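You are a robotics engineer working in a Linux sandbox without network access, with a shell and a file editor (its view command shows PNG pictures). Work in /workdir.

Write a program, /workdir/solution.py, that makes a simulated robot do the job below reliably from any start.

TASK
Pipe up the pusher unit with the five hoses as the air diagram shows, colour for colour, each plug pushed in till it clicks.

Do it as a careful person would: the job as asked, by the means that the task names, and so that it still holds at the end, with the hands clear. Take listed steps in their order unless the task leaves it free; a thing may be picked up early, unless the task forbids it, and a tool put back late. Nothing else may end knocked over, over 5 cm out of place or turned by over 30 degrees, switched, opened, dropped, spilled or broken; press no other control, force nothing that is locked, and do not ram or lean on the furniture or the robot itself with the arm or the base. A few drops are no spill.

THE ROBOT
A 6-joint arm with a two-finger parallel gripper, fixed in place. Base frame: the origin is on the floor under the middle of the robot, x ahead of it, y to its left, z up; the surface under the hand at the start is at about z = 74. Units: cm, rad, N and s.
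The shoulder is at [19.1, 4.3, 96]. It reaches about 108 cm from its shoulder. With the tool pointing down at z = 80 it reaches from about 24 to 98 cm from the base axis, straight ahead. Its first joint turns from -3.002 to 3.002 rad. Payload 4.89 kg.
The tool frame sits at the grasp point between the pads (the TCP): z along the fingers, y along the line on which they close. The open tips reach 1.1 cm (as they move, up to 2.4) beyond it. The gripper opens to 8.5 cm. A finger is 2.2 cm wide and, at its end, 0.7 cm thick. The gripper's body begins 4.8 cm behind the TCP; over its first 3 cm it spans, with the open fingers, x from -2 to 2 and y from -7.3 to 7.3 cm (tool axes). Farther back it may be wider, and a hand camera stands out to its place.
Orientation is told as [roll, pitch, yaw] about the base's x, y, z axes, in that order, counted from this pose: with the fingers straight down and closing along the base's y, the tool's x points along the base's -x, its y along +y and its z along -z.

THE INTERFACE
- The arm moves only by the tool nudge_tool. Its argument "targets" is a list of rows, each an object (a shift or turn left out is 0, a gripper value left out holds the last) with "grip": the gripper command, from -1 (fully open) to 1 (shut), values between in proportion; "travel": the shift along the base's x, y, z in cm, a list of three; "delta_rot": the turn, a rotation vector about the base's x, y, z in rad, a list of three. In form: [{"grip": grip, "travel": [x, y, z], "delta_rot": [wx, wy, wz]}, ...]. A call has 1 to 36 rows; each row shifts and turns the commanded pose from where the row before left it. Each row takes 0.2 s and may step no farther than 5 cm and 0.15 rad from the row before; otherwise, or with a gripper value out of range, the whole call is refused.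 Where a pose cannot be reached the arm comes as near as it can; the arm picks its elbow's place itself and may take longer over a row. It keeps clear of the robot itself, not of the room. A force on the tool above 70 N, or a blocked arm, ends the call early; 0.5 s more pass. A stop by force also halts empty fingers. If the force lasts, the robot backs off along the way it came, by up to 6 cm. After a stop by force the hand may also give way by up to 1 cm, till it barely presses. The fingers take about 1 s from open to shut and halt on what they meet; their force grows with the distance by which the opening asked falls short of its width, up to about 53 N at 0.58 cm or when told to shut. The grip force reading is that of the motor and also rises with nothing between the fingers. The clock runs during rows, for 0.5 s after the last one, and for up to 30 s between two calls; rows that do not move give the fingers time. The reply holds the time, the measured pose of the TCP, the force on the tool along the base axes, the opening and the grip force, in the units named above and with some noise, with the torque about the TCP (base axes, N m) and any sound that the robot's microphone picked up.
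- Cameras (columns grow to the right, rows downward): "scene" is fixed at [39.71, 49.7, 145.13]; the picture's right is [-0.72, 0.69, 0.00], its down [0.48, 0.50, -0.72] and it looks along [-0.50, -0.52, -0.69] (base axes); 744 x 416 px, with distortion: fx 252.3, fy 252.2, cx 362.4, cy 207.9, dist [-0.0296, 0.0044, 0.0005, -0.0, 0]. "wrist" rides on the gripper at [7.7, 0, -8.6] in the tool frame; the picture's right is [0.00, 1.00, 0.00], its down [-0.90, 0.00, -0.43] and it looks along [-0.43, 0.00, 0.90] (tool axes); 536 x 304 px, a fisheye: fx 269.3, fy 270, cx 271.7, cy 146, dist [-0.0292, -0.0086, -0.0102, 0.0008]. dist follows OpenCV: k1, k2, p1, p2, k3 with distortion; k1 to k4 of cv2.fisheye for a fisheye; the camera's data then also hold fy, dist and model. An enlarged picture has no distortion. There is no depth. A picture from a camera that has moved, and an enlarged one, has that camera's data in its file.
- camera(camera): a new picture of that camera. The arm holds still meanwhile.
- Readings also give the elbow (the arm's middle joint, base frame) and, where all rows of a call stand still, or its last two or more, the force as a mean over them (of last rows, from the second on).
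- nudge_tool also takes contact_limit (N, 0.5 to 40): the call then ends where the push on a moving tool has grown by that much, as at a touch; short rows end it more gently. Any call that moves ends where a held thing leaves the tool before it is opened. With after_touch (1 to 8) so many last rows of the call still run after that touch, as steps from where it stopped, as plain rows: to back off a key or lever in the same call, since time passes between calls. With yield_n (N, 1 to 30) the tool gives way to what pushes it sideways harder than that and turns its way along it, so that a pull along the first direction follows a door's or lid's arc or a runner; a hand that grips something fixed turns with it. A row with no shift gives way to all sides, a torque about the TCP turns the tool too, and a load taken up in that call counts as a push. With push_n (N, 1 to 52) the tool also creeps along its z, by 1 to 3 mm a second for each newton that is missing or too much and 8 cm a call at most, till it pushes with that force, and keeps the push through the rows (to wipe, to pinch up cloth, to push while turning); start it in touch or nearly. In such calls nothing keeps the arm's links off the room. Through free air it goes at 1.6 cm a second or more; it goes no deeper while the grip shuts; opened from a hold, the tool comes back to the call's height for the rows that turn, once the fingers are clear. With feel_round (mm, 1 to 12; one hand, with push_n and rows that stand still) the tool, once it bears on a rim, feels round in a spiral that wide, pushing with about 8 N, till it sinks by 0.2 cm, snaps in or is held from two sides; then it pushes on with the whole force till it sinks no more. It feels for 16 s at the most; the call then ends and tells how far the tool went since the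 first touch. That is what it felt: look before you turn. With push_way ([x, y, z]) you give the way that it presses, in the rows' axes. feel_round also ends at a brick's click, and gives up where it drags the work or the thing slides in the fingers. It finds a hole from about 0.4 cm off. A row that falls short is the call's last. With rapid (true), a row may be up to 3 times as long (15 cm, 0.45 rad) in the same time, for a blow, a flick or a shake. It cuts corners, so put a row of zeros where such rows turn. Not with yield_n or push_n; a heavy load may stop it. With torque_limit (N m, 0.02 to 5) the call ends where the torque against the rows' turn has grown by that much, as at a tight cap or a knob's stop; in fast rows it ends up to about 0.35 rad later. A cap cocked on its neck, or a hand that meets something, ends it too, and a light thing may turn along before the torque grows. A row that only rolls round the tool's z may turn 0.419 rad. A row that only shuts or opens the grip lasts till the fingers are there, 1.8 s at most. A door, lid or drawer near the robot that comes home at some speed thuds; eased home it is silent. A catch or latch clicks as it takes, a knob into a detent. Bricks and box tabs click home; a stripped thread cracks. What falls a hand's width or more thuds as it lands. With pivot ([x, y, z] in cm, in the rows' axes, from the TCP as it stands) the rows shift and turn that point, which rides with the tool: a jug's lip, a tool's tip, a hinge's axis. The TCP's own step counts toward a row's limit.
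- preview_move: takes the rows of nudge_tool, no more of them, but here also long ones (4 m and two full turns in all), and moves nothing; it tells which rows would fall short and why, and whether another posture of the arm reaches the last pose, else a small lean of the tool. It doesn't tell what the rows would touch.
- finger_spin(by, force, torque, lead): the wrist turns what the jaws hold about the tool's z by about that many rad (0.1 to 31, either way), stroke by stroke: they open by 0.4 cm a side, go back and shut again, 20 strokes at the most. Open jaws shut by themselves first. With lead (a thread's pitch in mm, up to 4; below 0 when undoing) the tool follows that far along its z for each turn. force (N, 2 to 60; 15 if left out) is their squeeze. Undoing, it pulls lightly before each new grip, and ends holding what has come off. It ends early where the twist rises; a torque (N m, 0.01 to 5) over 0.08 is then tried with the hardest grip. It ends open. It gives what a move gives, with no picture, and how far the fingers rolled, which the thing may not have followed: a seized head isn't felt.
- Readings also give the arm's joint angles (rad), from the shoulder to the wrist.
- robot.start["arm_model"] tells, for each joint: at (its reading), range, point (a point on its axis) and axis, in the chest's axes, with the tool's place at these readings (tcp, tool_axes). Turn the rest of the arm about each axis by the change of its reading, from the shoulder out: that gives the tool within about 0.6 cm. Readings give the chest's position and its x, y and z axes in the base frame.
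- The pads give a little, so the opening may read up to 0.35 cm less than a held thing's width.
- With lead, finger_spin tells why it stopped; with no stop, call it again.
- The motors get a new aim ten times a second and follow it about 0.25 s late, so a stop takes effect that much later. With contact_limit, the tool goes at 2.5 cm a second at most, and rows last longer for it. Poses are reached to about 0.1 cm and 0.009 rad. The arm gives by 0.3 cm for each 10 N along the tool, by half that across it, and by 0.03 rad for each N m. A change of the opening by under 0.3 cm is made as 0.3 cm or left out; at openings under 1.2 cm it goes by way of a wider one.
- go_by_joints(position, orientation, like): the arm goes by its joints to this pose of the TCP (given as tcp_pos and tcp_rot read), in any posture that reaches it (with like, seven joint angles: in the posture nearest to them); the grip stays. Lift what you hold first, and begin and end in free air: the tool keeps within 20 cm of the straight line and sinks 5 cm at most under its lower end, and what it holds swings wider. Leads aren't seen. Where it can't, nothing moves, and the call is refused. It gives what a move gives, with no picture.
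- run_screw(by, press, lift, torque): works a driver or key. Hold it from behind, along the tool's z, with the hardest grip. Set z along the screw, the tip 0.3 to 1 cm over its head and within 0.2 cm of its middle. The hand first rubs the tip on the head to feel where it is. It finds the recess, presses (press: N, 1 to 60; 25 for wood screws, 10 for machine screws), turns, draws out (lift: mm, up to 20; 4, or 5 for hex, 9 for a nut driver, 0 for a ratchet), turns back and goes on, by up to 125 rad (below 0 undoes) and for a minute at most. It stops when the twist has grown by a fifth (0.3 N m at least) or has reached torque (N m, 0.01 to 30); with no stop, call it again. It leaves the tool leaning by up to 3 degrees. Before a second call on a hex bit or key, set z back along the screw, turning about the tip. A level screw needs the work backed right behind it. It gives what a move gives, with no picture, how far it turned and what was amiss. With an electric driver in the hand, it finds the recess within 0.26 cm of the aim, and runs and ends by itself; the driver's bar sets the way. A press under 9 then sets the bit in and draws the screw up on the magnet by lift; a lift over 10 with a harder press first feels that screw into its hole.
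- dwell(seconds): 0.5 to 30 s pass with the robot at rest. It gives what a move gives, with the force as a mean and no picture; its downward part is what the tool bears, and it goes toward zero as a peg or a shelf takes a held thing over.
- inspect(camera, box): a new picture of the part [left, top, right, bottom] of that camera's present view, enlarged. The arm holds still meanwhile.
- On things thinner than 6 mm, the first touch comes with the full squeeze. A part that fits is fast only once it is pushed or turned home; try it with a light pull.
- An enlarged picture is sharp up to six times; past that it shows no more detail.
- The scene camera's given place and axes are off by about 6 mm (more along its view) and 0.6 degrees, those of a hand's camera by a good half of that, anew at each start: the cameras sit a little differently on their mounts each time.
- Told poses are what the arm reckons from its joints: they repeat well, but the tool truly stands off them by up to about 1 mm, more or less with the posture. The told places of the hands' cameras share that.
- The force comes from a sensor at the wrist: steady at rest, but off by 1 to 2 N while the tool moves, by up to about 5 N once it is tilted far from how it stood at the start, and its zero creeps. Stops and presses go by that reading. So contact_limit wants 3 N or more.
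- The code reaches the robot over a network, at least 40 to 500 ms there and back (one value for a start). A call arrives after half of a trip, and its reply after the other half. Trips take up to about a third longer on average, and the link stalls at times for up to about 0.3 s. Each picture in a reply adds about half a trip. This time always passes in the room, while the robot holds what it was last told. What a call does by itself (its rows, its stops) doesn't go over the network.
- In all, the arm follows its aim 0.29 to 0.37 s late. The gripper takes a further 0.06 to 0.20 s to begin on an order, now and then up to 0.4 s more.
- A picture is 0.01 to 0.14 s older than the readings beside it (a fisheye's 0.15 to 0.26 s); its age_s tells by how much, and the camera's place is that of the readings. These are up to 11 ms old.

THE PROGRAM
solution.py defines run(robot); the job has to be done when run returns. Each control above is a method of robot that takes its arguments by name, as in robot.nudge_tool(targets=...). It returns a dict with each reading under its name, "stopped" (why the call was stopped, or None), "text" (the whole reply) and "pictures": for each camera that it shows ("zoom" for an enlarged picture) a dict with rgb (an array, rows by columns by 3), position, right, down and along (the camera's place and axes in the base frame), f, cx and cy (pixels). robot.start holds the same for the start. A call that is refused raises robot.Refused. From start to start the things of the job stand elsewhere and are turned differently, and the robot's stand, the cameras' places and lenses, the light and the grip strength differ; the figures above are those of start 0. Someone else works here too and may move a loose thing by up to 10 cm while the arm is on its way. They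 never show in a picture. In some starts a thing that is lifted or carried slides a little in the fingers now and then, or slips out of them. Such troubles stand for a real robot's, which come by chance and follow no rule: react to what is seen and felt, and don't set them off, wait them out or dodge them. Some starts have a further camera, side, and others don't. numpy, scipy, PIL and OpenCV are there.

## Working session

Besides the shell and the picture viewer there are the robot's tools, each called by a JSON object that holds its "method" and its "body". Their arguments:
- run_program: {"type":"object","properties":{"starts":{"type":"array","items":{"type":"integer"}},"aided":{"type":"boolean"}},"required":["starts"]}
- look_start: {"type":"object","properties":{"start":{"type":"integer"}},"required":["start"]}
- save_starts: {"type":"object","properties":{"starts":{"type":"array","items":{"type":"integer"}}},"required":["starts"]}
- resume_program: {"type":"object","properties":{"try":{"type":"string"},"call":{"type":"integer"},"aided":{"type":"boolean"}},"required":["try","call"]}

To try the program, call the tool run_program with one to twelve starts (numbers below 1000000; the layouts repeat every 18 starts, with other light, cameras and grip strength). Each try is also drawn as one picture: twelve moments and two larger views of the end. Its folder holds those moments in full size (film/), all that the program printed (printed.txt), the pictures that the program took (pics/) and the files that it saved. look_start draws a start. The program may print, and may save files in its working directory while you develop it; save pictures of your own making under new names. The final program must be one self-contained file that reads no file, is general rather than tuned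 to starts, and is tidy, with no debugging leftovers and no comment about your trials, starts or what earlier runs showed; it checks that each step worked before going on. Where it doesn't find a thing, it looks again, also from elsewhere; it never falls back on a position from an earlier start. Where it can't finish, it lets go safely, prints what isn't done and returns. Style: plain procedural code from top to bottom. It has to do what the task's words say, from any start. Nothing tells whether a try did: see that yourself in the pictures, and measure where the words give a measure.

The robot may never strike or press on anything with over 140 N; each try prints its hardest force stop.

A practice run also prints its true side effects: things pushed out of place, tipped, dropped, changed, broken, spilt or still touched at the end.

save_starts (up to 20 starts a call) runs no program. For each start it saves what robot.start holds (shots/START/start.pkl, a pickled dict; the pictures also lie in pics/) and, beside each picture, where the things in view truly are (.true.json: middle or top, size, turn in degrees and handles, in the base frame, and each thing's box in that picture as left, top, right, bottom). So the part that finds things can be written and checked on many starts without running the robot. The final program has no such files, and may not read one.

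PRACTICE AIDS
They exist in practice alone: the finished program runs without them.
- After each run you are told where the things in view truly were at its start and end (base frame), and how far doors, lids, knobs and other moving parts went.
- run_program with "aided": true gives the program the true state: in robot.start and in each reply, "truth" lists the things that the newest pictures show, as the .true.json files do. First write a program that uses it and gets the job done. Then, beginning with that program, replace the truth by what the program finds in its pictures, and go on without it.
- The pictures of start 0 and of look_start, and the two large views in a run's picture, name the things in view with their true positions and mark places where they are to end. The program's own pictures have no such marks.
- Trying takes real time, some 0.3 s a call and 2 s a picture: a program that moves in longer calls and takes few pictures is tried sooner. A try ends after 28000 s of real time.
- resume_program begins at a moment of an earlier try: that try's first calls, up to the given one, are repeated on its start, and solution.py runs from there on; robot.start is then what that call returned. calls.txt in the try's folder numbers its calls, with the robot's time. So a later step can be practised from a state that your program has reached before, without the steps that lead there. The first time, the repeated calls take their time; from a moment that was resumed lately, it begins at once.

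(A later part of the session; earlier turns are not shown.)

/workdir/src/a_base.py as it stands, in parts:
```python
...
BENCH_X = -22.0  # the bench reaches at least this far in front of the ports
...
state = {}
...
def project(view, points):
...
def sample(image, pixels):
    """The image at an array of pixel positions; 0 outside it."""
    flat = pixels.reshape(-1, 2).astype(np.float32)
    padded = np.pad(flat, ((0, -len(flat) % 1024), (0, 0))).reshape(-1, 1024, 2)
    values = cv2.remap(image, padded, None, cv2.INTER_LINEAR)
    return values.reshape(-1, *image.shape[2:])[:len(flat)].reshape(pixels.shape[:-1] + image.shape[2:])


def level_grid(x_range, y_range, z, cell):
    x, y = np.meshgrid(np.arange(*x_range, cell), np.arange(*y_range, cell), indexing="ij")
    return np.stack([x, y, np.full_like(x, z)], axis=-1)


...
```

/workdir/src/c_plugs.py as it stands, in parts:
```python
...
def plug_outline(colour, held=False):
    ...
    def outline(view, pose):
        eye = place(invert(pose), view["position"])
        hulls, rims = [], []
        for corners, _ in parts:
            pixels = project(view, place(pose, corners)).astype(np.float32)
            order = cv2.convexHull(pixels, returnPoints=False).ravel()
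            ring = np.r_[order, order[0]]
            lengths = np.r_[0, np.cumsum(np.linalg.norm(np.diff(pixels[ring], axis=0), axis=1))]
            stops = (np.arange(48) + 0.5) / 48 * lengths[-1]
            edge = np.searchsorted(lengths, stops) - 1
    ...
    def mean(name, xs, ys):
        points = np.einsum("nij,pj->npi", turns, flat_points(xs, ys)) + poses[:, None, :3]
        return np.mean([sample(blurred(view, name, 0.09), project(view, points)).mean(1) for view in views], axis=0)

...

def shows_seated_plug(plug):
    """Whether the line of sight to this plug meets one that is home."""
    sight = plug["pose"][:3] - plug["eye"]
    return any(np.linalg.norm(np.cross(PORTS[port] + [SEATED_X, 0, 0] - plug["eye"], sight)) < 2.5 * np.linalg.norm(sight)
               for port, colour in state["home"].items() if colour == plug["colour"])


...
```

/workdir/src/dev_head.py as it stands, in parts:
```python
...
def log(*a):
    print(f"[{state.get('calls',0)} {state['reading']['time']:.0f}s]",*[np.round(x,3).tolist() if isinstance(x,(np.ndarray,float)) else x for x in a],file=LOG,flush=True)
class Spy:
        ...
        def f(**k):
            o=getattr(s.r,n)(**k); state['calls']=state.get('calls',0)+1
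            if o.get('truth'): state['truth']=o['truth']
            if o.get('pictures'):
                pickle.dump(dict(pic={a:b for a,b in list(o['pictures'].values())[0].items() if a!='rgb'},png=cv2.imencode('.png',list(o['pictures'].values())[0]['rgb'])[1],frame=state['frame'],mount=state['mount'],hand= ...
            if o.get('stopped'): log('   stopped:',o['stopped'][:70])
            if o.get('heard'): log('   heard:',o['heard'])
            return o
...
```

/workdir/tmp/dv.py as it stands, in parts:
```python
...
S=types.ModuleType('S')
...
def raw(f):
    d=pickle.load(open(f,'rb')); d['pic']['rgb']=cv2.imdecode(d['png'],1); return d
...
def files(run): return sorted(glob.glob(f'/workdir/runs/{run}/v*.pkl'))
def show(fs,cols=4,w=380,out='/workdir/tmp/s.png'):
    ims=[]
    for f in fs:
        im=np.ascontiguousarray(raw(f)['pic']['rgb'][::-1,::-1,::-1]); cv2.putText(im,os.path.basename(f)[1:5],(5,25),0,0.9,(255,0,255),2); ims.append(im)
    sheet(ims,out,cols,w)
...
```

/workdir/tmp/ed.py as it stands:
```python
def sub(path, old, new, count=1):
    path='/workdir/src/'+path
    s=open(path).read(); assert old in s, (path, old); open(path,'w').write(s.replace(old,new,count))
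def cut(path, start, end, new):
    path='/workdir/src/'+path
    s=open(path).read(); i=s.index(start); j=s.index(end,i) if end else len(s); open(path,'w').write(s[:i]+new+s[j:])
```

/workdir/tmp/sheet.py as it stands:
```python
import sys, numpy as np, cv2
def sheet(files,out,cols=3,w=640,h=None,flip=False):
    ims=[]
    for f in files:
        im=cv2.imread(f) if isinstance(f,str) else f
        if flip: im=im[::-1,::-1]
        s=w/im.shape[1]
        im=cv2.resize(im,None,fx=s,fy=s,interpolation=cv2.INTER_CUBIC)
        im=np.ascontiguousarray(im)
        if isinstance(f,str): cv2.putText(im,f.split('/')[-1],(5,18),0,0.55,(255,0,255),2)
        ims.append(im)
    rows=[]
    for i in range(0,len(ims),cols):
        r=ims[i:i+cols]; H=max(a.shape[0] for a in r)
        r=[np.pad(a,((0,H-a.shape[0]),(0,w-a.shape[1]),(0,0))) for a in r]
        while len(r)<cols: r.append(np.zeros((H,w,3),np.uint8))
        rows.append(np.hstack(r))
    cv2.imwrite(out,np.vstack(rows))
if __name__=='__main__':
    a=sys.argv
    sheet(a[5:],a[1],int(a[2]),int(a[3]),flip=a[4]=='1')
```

```bash
cd /workdir; cat > tmp/lg.sh <<'E'
#!/bin/bash
# brief log: tmp/lg.sh RUN
grep -E 'NEXT|SETBACK|SHIFT|  short|END|stopped|free end|close ' /workdir/runs/$1/log.txt | cut -c1-${2:-200}
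E
chmod +x tmp/lg.sh; tmp/lg.sh 009_start1 230
```

```text
[28 42s] NEXT red port 6 side -1
[32 48s] close red [-10.425, -5.729, 0.715, -0.087, 0.007, -1.618] clutter [0.0, 0.0] [0.0, 0.0] [[-8.91, 27.76, 0.62, 0.0, 87.04], [-10.51, -5.74, 0.62, 0.0, 87.04]]
[67 93s]   free end [([-10.91, 20.82, 0.74, 0.0, -0.05, 1.35], 0.73)] [[-11.05, 20.75, 0.72, 0.0, 76.04], [-1.08, -4.33, 4.42, 0.0, 1.04]]
[67 93s] NEXT red port 4 side 1
[71 98s] close red [-10.928, 20.781, 0.712, -0.354, 0.018, 1.317] clutter [0.49, 0.53] [0.0, 0.0] [[-11.05, 20.75, 0.72, 0.0, 76.04], [-1.08, -4.33, 4.42, 0.0, 1.04]]
[73 100s] SHIFT red [-12.424, 13.615, 2.55, 0.0, 0.0, 1.417] to [-22.705, 4.82, 2.9, 0.0, 0.0, 2.144]
[77 110s]   short 0.066 width 0.55 11.6
[79 113s]    stopped: stopped in row 7: the force on the tool changed by as much as was aske
[83 124s]   free end [([-29.5, 10.44, 0.74, 0.0, 0.47, 2.44], 0.92)] [[-29.56, 10.33, -0.58, -17.0, -71.96], [-1.08, -4.33, 4.42, 1.0, 1.04]]
[83 124s] NEXT red port 4 side 1
[87 128s] close red [-29.44, 10.416, -0.564, 0.117, 0.323, 2.441] clutter [0.0, 0.0] [0.0, 0.0] [[-29.56, 10.33, -0.58, -17.0, -71.96], [-1.08, -4.33, 4.42, 1.0, 1.04]]
[92 138s]    stopped: stopped in row 6: the force on the tool changed by as much as was aske
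[93 141s] SETBACK the fingers do not get down beside the red plug
[96 149s]   free end [([-29.48, 10.43, 0.74, 0.0, 0.56, 2.43], 0.93)] [[-29.56, 10.33, -0.58, -17.0, -71.96], [-1.08, -4.33, 4.42, 1.0, 1.04]]
[96 149s] NEXT red port 4 side 1
[100 153s] close red [-29.433, 10.405, -0.541, 0.12, 0.317, 2.442] clutter [0.0, 0.0] [0.0, 0.0] [[-29.56, 10.33, -0.58, -17.0, -71.96], [-1.08, -4.33, 4.42, 1.0, 1.04]]
[105 164s]    stopped: stopped in row 7: the force on the tool changed by as much as was aske
[106 166s] SETBACK the fingers do not get down beside the red plug
[109 174s]   free end [([-29.52, 10.45, 0.74, 0.0, 0.48, 2.43], 0.92)] [[-29.56, 10.33, -0.58, -17.0, -71.96], [-1.08, -4.33, 4.42, 1.0, 1.04]]
[109 174s] NEXT red port 4 side 1
[113 179s] close red [-29.458, 10.437, -0.515, -0.094, 0.314, 2.442] clutter [0.0, 0.0] [0.0, 0.0] [[-29.56, 10.33, -0.58, -17.0, -71.96], [-1.08, -4.33, 4.42, 1.0, 1.04]]
[115 181s] SHIFT red [-22.169, 4.748, 2.55, 0.0, 0.0, -0.5] to [-20.181, 7.626, 2.9, 0.0, 0.0, -0.689]
[119 189s]   short -0.014 width 0.52 11.8
[125 199s]   free end [([-26.61, 13.9, 0.74, 0.0, 0.24, 2.19], 0.85)] [[-26.77, 13.91, 0.72, -4.0, -59.96], [-1.08, -4.33, 4.42, 0.0, 1.04]]
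[125 199s] NEXT red port 4 side 1
[129 204s] close red [-26.697, 13.887, 0.682, 0.02, 0.066, 2.215] clutter [0.0, 0.0] [0.0, 0.0] [[-26.77, 13.91, 0.72, -4.0, -59.96], [-1.08, -4.33, 4.42, 0.0, 1.04]]
[168 258s] NEXT yellow port 9 side -1
[172 263s] close yellow [-18.994, -35.752, 0.766, -0.068, -0.007, -1.892] clutter [0.0, 0.0] [0.0, 0.0] [[-2.23, -7.39, 0.62, 0.0, 48.04], [-19.02, -35.76, 0.62, 0.0, 72.04]]
[212 316s]   free end [] [[-14.83, 0.27, 0.72, 0.0, 88.04], [-1.04, -23.85, 4.42, 0.0, 0.04]]
[214 319s]   free end [] [[-14.83, 0.27, 0.72, 0.0, 88.04], [-1.04, -23.85, 4.42, 0.0, 0.04]]
[216 321s]   free end [] [[-14.83, 0.27, 0.72, 0.0, 88.04], [-1.04, -23.85, 4.42, 0.0, 0.04]]
[218 324s]   free end [] [[-14.83, 0.27, 0.72, 0.0, 88.04], [-1.04, -23.85, 4.42, 0.0, 0.04]]
[218 324s] SETBACK the free end of the yellow hose was not found
[222 329s] END 3 setbacks 5
```

View /workdir/runs/009_start0/film.png

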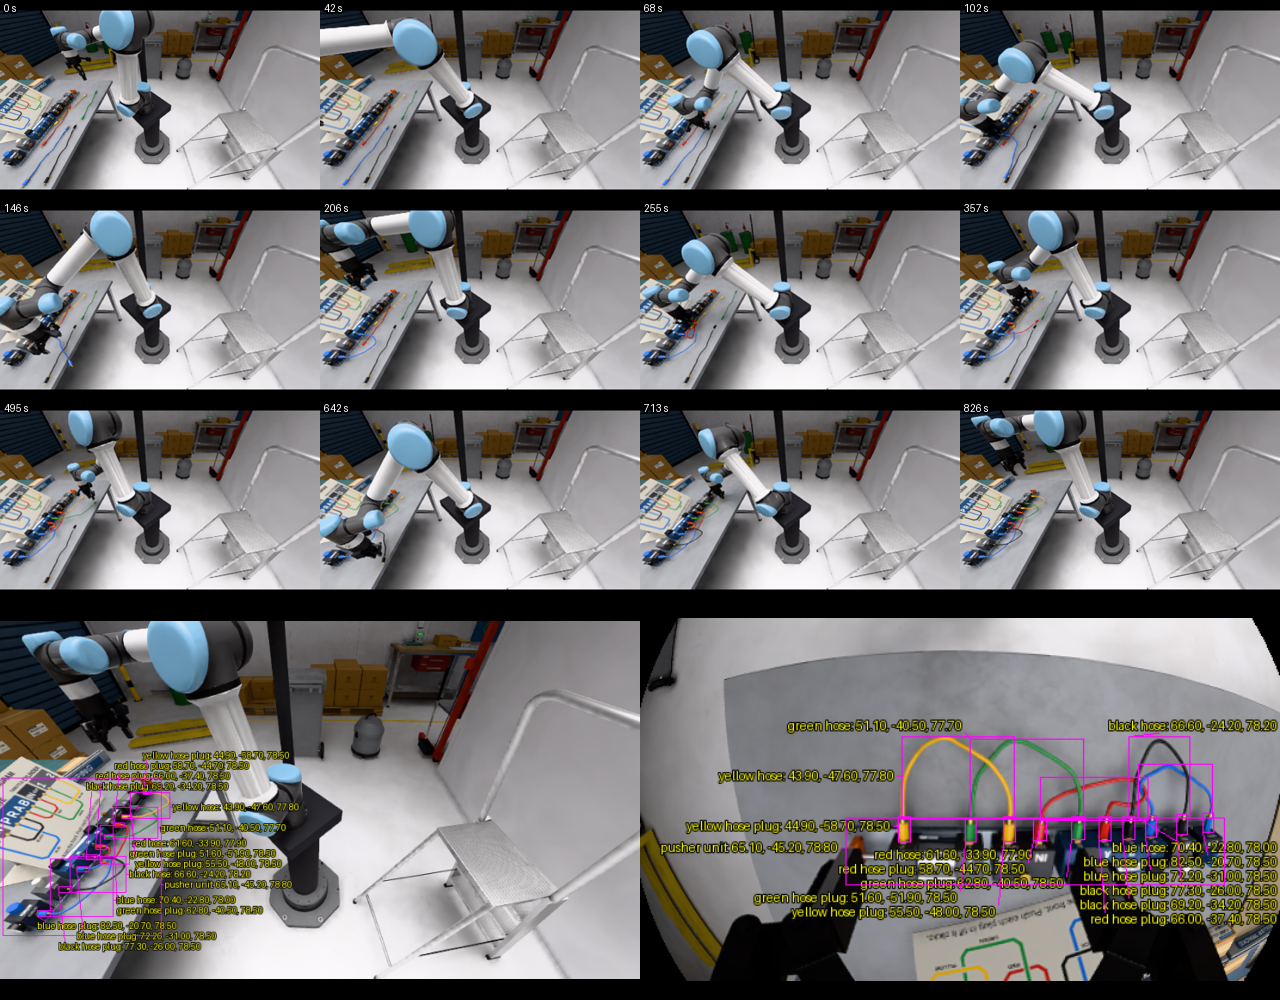

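```bash
cd /workdir; tmp/lg.sh 009_start0 150 | grep -v 'free end'; echo; tmp/lg.sh 009_start2 150 | grep -v 'free end'; python3 - <<'E'
import sys; sys.path.insert(0,'/workdir/tmp')
from dv import *
fs=[f for f in files('009_start1') if int(f[-8:-4]) in (67,73,83,89,168,212,214,216)]
show(fs,4,380)
E
```

```text
[28 48s] NEXT blue port 2 side -1
[32 56s] close blue [-13.287, 7.658, 0.817, -0.053, -0.038, -1.653] clutter [0.0, 0.0] [0.0, 0.0] [[-10.76, 41.14, 0.66, 0.0, 85.77], [-13.23, 7.7, 0.
[67 110s] NEXT blue port 0 side 1
[71 116s] close blue [-19.799, 37.665, 0.814, -0.048, -0.024, 1.752] clutter [0.71, 0.65] [0.0, 0.0] [[-19.83, 37.64, 0.76, 0.0, -80.23], [-1.04, 15.1
[73 118s] SHIFT blue [-18.514, 31.483, 2.55, 0.0, 0.0, -1.29] to [-23.555, 25.856, 2.9, 0.0, 0.0, -0.92]
[77 129s]   short 0.039 width 0.53 16.7
[83 140s] NEXT blue port 0 side 1
[87 146s] close blue [-28.715, 30.49, -1.227, 0.042, 0.38, 2.377] clutter [0.0, 0.0] [0.0, 0.0] [[-28.69, 30.53, -1.14, -22.0, -85.23], [-1.04, 15.15,
[127 209s] NEXT red port 4 side 1
[131 217s] close red [-4.276, 20.053, 0.783, 0.08, 0.027, 1.488] clutter [0.0, 0.0] [0.0, 0.0] [[-4.27, 20.11, 0.66, 0.0, 85.77], [-2.21, -13.21, 0.76
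[168 273s] NEXT red port 6 side -1
[172 280s] close red [-1.464, 6.17, 4.441, -0.001, -0.061, -3.107] clutter [0.92, 0.88] [0.0, 0.0] [[-1.07, 6.24, 4.46, -1.0, -5.23], [-0.67, 2.42, 1.
[174 282s] SETBACK there is no room for the hand at the red hose
[178 290s] NEXT red port 6 side -1
[182 296s] close red [-0.683, 2.432, 1.952, -0.263, -0.089, -1.158] clutter [0.86, 0.72] [0.0, 0.0] [[-1.07, 6.24, 4.46, -1.0, -5.23], [-0.67, 2.42, 1
[184 299s] SHIFT red [-5.106, 10.589, 2.784, 0.2, 0.0, -1.358] to [-2.081, 4.032, 2.9, 0.0, 0.0, -3.233]
[188 307s]    stopped: stopped in row 6: the force on the tool changed by as much as was aske
[190 312s]   short 0.737 width 0.44 5.0
[190 312s] SETBACK the fingers do not hold the red hose
[194 320s] NEXT red port 6 side -1
[198 325s] close red [-17.375, 3.708, 0.614, 0.055, 0.03, -2.077] clutter [0.56, 0.5] [0.0, 0.0] [[-1.07, 6.24, 4.36, 2.0, 7.77], [-17.42, 3.69, 0.66,
[200 328s] SHIFT red [-14.302, 9.254, 2.55, 0.0, 0.0, 1.065] to [-14.816, 5.477, 2.9, 0.0, 0.0, 1.499]
[204 339s]   short 0.019 width 0.53 12.8
[210 351s] NEXT red port 6 side -1
[214 357s] close red [-16.99, 1.008, 0.817, 0.186, -0.036, -1.977] clutter [0.0, 0.0] [0.0, 0.0] [[-1.07, 6.24, 4.46, 1.0, 4.77], [-17.01, 1.0, 0.76, 
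[255 420s] NEXT green port 5 side 1
[259 427s] close green [-20.08, -2.077, 0.786, -0.439, 0.039, 1.656] clutter [0.0, 0.0] [0.0, 0.0] [[-20.06, -2.03, 0.66, 0.0, -84.23], [-16.94, -35.4
[296 484s] NEXT green port 8 side -1
[300 489s] close green [-22.857, -19.172, 0.757, 0.202, -0.016, -1.912] clutter [0.0, 0.0] [0.0, 0.0] [[-1.09, 1.71, 4.46, 0.0, 0.77], [-22.89, -19.2,
[338 549s] NEXT black port 3 side -1
[342 556s] close black [-18.315, 6.289, 0.666, -0.042, 0.085, -1.458] clutter [0.0, 0.0] [0.0, 0.0] [[-21.59, 39.69, 0.66, 0.0, -84.23], [-18.33, 6.31
[383 617s] NEXT black port 1 side 1
[387 624s] SETBACK the black plug is not where it was seen
[389 628s] NEXT black port 1 side 1
[393 634s] close black [-24.555, 29.416, 0.613, -0.095, -0.026, 1.992] clutter [0.0, 0.0] [0.0, 0.0] [[-24.67, 29.45, 0.76, 0.0, -66.23], [-1.06, 10.7
[432 694s] NEXT yellow port 9 side -1
[436 700s] close yellow [-7.353, -26.223, 0.585, 0.551, -0.012, -1.824] clutter [0.0, 0.0] [0.0, 0.0] [[-1.5, 6.8, 0.66, 0.0, 83.77], [-7.36, -26.2, 0
[473 756s] NEXT yellow port 7 side 1
[477 762s] close yellow [-25.482, -4.935, 0.726, 0.007, -0.001, 2.096] clutter [0.0, 0.03] [0.0, 0.0] [[-25.51, -4.91, 0.76, 0.0, -59.23], [-0.98, -23
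[519 826s] END 10 setbacks 6

[28 45s] NEXT yellow port 9 side -1
[32 51s] close yellow [-11.847, -47.243, 0.676, -0.107, -0.037, -1.791] clutter [0.0, 0.0] [0.0, 0.0] [[-4.75, -14.44, 0.68, 0.0, 77.42], [-11.8, -47.
[64 98s] NEXT yellow port 7 side 1
[68 104s] close yellow [-14.074, 0.324, 0.951, 0.291, 0.013, 1.374] clutter [0.67, 0.65] [0.0, 0.0] [[-14.01, 0.29, 0.78, 0.0, 78.42], [-0.96, -23.75,
[70 106s] SHIFT yellow [-14.906, -5.912, 2.55, 0.0, 0.0, -1.567] to [-23.43, -14.027, 2.9, 0.0, 0.0, -0.969]
[74 115s]   short 0.058 width 0.57 8.5
[76 118s]    stopped: stopped in row 8: the force on the tool changed by as much as was aske
[80 127s] NEXT yellow port 7 side 1
[84 132s] close yellow [-28.537, -8.128, 0.782, 0.062, 0.124, 2.28] clutter [0.0, 0.0] [0.0, 0.0] [[-28.45, -8.12, 0.88, -7.0, -64.58], [-0.96, -23.75
[128 195s] NEXT green port 8 side -1
[132 201s] close green [-13.129, -30.8, 0.764, 0.012, 0.008, -1.397] clutter [0.0, 0.0] [0.0, 0.0] [[-22.7, 1.15, 0.78, -4.0, -74.58], [-13.12, -30.76
[168 250s] NEXT green port 5 side 1
[172 256s] close green [-26.289, 3.836, 0.754, -0.133, -0.01, 2.141] clutter [0.0, 0.0] [0.0, 0.0] [[-26.28, 3.81, 0.78, 0.0, -57.58], [-1.0, -14.27, 
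[210 310s] NEXT blue port 2 side -1
[214 317s] close blue [-9.255, 8.283, 0.851, -0.047, 0.001, -1.282] clutter [0.0, 0.0] [0.0, 0.0] [[-19.41, 40.23, 0.68, 0.0, -72.58], [-9.19, 8.37, 0
[252 369s] NEXT blue port 0 side 1
[256 375s] close blue [-25.477, 34.247, 0.816, -0.055, -0.021, 2.096] clutter [0.0, 0.0] [0.0, 0.0] [[-25.48, 34.28, 0.78, 0.0, -59.58], [-1.06, 15.22
[296 431s] NEXT red port 4 side 1
[300 438s] close red [-13.874, 15.931, 0.67, 0.208, 0.014, 1.51] clutter [0.0, 0.0] [0.0, 0.0] [[-13.85, 15.98, 0.68, 0.0, 86.42], [-25.12, -14.52, 0.
[333 485s] NEXT red port 6 side -1
[337 490s] close red [-26.273, -12.377, 0.848, 0.153, -0.008, -2.138] clutter [0.0, 0.0] [0.0, 0.0] [[-0.94, 6.24, 4.48, 0.0, -0.58], [-26.23, -12.39,
[376 547s] NEXT black port 3 side -1
[380 553s] close black [-29.86, 1.448, 0.686, -0.043, 0.058, -1.573] clutter [0.0, 0.0] [0.0, 0.0] [[-29.36, 34.95, 0.68, 0.0, 89.42], [-29.84, 1.44, 
[414 603s] NEXT black port 1 side 1
[418 608s] close black [-25.882, 29.347, 0.699, -0.037, 0.01, 2.126] clutter [0.0, 0.0] [0.0, 0.0] [[-25.88, 29.4, 0.78, 0.0, -57.58], [-1.03, 10.76, 
[453 658s] END 10 setbacks 2
```

View /workdir/tmp/s.png

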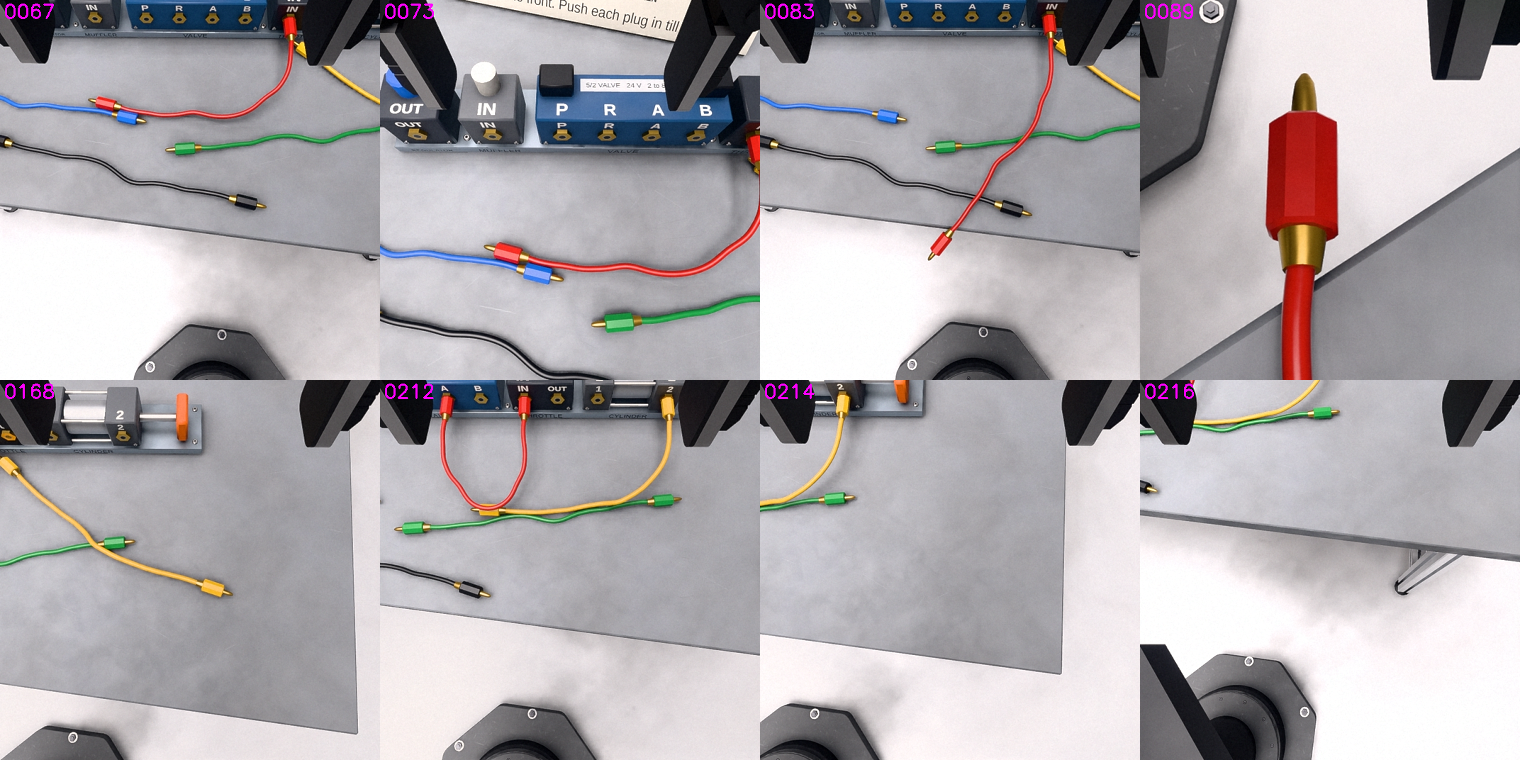

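```bash
cd /workdir/tmp; python3 - <<'E'
from ed import *
sub('c_plugs.py','def shows_seated_plug','''def find_edge(views):
    """The bench's front edge as (x, slope): the straight line along which the picture steps most."""
    xs, slopes = np.arange(-44, BENCH_X + 2, 0.2), np.arange(-0.25, 0.251, 0.005)
    strength = np.zeros((len(slopes), len(xs)))
    for view in views:
        image = cv2.GaussianBlur(np.log(view["rgb"].astype(np.float32) + 10), (0, 0), 1.0)
        ys = view["position"][1] + np.arange(-15, 15.1, 0.5)
        for k, slope in enumerate(slopes):
            points = np.stack(np.broadcast_arrays(xs[:, None] + slope * ys, ys, 0.0), axis=-1)
            inner, outer = (sample(image, project(view, points + [dx, 0, 0])) for dx in (0.25, -0.25))
            step = (inner - outer) * (np.minimum(inner, outer) > 2)
            strength[k] += np.linalg.norm(np.percentile(step, (30, 50, 70), axis=1).mean(0), axis=1) ** 0.5
    k, i = np.unravel_index(strength.argmax(), strength.shape)
    return np.array([xs[i], slopes[k]])


def bench_margin(points):
    """How far inside the bench's front edge the points lie."""
    return points[..., 0] - state["edge"][0] - state["edge"][1] * points[..., 1]


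def shows_seated_plug''')
E
cat > t_e.py <<'E'
import sys; sys.path.insert(0,'/workdir/tmp')
from dv import *
import time
ims=[]
for run in sys.argv[1:]:
    fs=[f for f in files(run) if abs(raw(f)['hand'][4]-0.1)<0.02][:3] if 0 else None
    fs=[]
    for f in files(run):
        if abs(raw(f)['hand'][4]-0.1)<0.02: fs.append(f)
        if len(fs)==3: break
    vs=[view(f,46) for f in fs]
    t=time.time(); e=S.find_edge(vs); print(run,e,round(time.time()-t,1))
    g=S.level_grid((-45,5),(-55,55),0,0.22)[::-1,::-1]
    w=np.argmin([np.abs(g[...,1]-v['position'][1]) for v in vs],axis=0)
    im=np.choose(w[...,None],[S.sample(v['rgb'],S.project(v,g)) for v in vs])[...,::-1].copy()
    m=(np.abs(g[...,0]-e[0]-e[1]*g[...,1])<0.12)&(g[...,1]%6<2); im[m]=(255,0,255)
    cv2.putText(im,run,(5,215),0,0.6,(255,0,0),2); ims.append(im)
sheet(ims,'/workdir/tmp/s.png',3,500)
E
python3 t_e.py 009_start0 009_start1 009_start2
```

```text
009_start0 [-26.2     0.005] 0.5
009_start1 [-28.6    0.12] 0.5
009_start2 [-33.     0.01] 0.5
```

View /workdir/tmp/s.png

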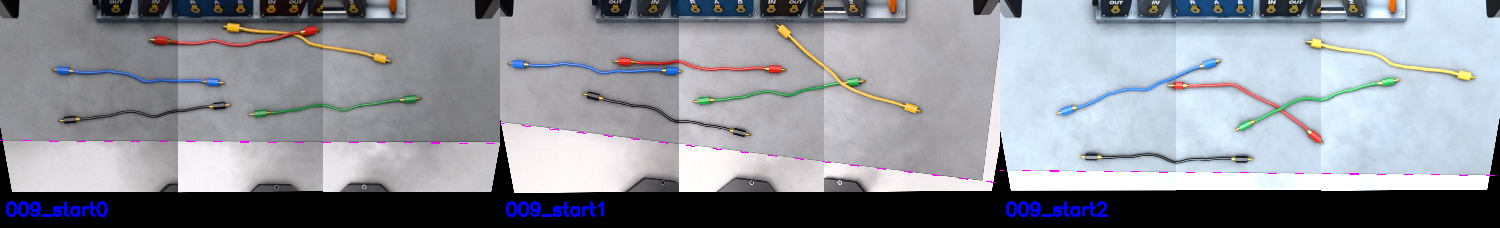

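```bash
cd /workdir; cat > tmp/pf.py <<'E'
import sys,re,ast
for run in sys.argv[1:]:
    out=[];peak=0;lat=0;n=0;hs=[]
    for l in open(f'/workdir/runs/{run}/log.txt'):
        m=re.search(r'push (\S+) (\[.*?\]) ',l)
        if m:
            f=ast.literal_eval(m[2]); peak=max(peak,-f[0]); lat=max(lat,abs(f[1]),abs(f[2]))
        m=re.search(r'eased (\S+)',l)
        if m: out.append(f'{peak:.0f}/{lat:.0f}/{m[1]}'); peak=lat=0
        m=re.search(r'held (\[.*?\]) (\S+)',l)
        if m: hs.append(float(m[2]))
    print(run,' '.join(out),'minshare',min(hs) if hs else None)
E
python3 tmp/pf.py 009_start0 009_start1 009_start2; grep -h 'port [0-9] \[\|port [0-9] None' runs/009_start0/log.txt | cut -d']' -f2- | tr '\n' ' '; echo; grep -h ' held' runs/009_start2/log.txt | cut -c1-75 | awk 'NR%2==0'; grep -B1 -A3 '^\[383' runs/009_start0/log.txt | cut -c1-250
```

```text
009_start0 19/3/1.33 23/3/1.28 20/4/1.30 33/4/1.32 17/4/1.36 20/3/1.34 28/3/1.54 23/5/1.36 28/4/1.38 25/4/1.30 minshare 0.677
009_start1 27/4/1.23 18/3/1.31 28/4/1.23 minshare 0.828
009_start2 20/3/1.26 30/4/1.28 23/5/1.37 25/2/1.34 18/2/1.34 20/3/1.31 20/3/1.26 21/4/1.31 19/3/1.32 20/2/1.19 minshare 0.562
 port 2 [0.025, 0.031, -0.034]  port 0 [0.011, 0.017, -0.067]  port 4 [0.022, 0.019, -0.033]  port 6 [0.012, 0.031, -0.015]  port 5 [0.022, 0.01, -0.005]  port 8 [0.031, 0.042, -0.028]  port 3 [0.031, 0.033, -0.076]  port 1 [0.025, 0.021, -0.049]  port 9 None  port 7 [0.022, 0.036, -0.039] 
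[46 77s] held [0.417, -0.015, -1.799, -0.02, 0.002, -0.006] 0.921 expected 
[98 157s] held [0.377, -0.034, -1.706, -0.041, -0.007, 0.005] 0.921 expecte
[146 225s] held [0.457, -0.053, -1.846, -0.012, -0.007, -0.004] 0.923 expec
[186 280s] held [0.542, -0.017, -1.568, -0.031, -0.016, 0.004] 0.8 expected
[228 340s] held [0.397, 0.023, -1.82, 0.212, -0.007, 0.0] 0.754 expected [0
[270 399s] held [0.446, 0.009, -1.813, -0.03, 0.027, 0.006] 0.781 expected 
[314 462s] held [0.401, -0.03, -1.732, -0.074, -0.012, 0.005] 0.738 expecte
[351 514s] held [0.363, -0.025, -1.764, -0.023, -0.014, -0.004] 0.846 expec
[394 579s] held [0.399, 0.004, -1.788, -0.251, 0.021, -0.0] 0.562 expected 
[432 632s] held [0.425, -0.01, -1.762, -0.243, 0.006, 0.002] 0.662 expected
[379 611s]    eased 1.54 [-0.2, -0.1, -2.6]
[383 617s]   free end [([-0.65, -0.56, 0.74, 0.0, -0.01, 2.68], 0.55), ([-24.34, 28.76, 0.74, 0.0, 0.65, -0.82], 0.49), ([-1.84, 10.49, 0.74, 0.0, 0.21, 1.72], 0.41)] [[-24.67, 29.45, 0.76, 0.0, -66.23], [-1.06, 10.76, 4.46, -1.0, -3.23]]
[383 617s] NEXT black port 1 side 1
[387 624s]   located [-1.982, -0.998, 7.256, 0.0, 0.189, 2.317] 0.44
[387 624s] SETBACK the black plug is not where it was seen
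[389 628s]   free end [([-24.5, 29.31, 0.74, 0.0, 0.32, 1.93], 0.61), ([-0.81, -0.65, 0.74, 0.0, -0.13, 2.69], 0.53), ([-1.8, 10.5, 0.74, 0.0, 0.24, 1.71], 0.43)] [[-24.67, 29.45, 0.76, 0.0, -66.23], [-1.06, 10.76, 4.46, -1.0, -3.23]]
```

```bash
cd /workdir; grep -E 'held|port 9|port 3' runs/009_start0/log.txt | tail -12 | cut -c1-100; python3 - <<'E'
import sys; sys.path.insert(0,'/workdir/tmp')
from dv import *
ims=[]
def add(run,n,d,c):
    v=view(f'/workdir/runs/{run}/v{n:04d}.pkl',d)
    ims.append(v['rgb'][::-1,::-1,::-1].copy()); ims.append(cv2.cvtColor((np.clip(v['maps'][c],0,1.3)*195).astype(np.uint8)[::-1,::-1],cv2.COLOR_GRAY2BGR))
import re
L=open('/workdir/runs/009_start0/log.txt').read()
add('009_start0',383,46,'black')
n=int(re.search(r'\[(\d+) \d+s\] port 3',L)[1]); add('009_start0',n-1,12.5,'black')
n=int(re.search(r'\[(\d+) \d+s\] port 9',L)[1]); add('009_start0',n,15,'yellow')
add('009_start2',394,12.5,'black')
sheet(ims,'/workdir/tmp/s.png',4,380)
E
```

```text
[338 549s] NEXT black port 3 side -1
[350 571s] held [0.462, 0.079, -1.806, 0.237, -0.026, 0.001] 0.677 expected [0.51, 0.0, -1.853, -0.0
[356 582s] held [0.735, -0.004, -2.157, -0.259, -0.062, -0.002] 0.708 expected [0.462, 0.079, -1.806
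[357 582s] port 3 [0.031, 0.033, -0.076]
[401 650s] held [0.499, 0.046, -1.84, 0.255, 0.001, 0.001] 0.734 expected [0.469, 0.0, -1.791, 0.0, 
[407 660s] held [0.584, 0.003, -1.803, -0.24, -0.006, 0.001] 0.727 expected [0.499, 0.046, -1.84, 0.
[432 694s] NEXT yellow port 9 side -1
[444 715s] held [0.437, 0.092, -1.957, 0.192, 0.006, -0.001] 0.946 expected [0.441, 0.0, -1.958, 0.0
[450 726s] held [0.435, 0.018, -1.927, 0.178, 0.006, -0.003] 0.895 expected [0.437, 0.092, -1.957, 0
[451 726s] port 9 None
[485 778s] held [0.363, 0.058, -1.817, -0.005, -0.004, -0.002] 0.947 expected [0.368, -0.0, -1.81, -
[491 788s] held [0.458, 0.008, -1.806, 0.02, -0.027, 0.003] 0.868 expected [0.363, 0.058, -1.817, 0.
```

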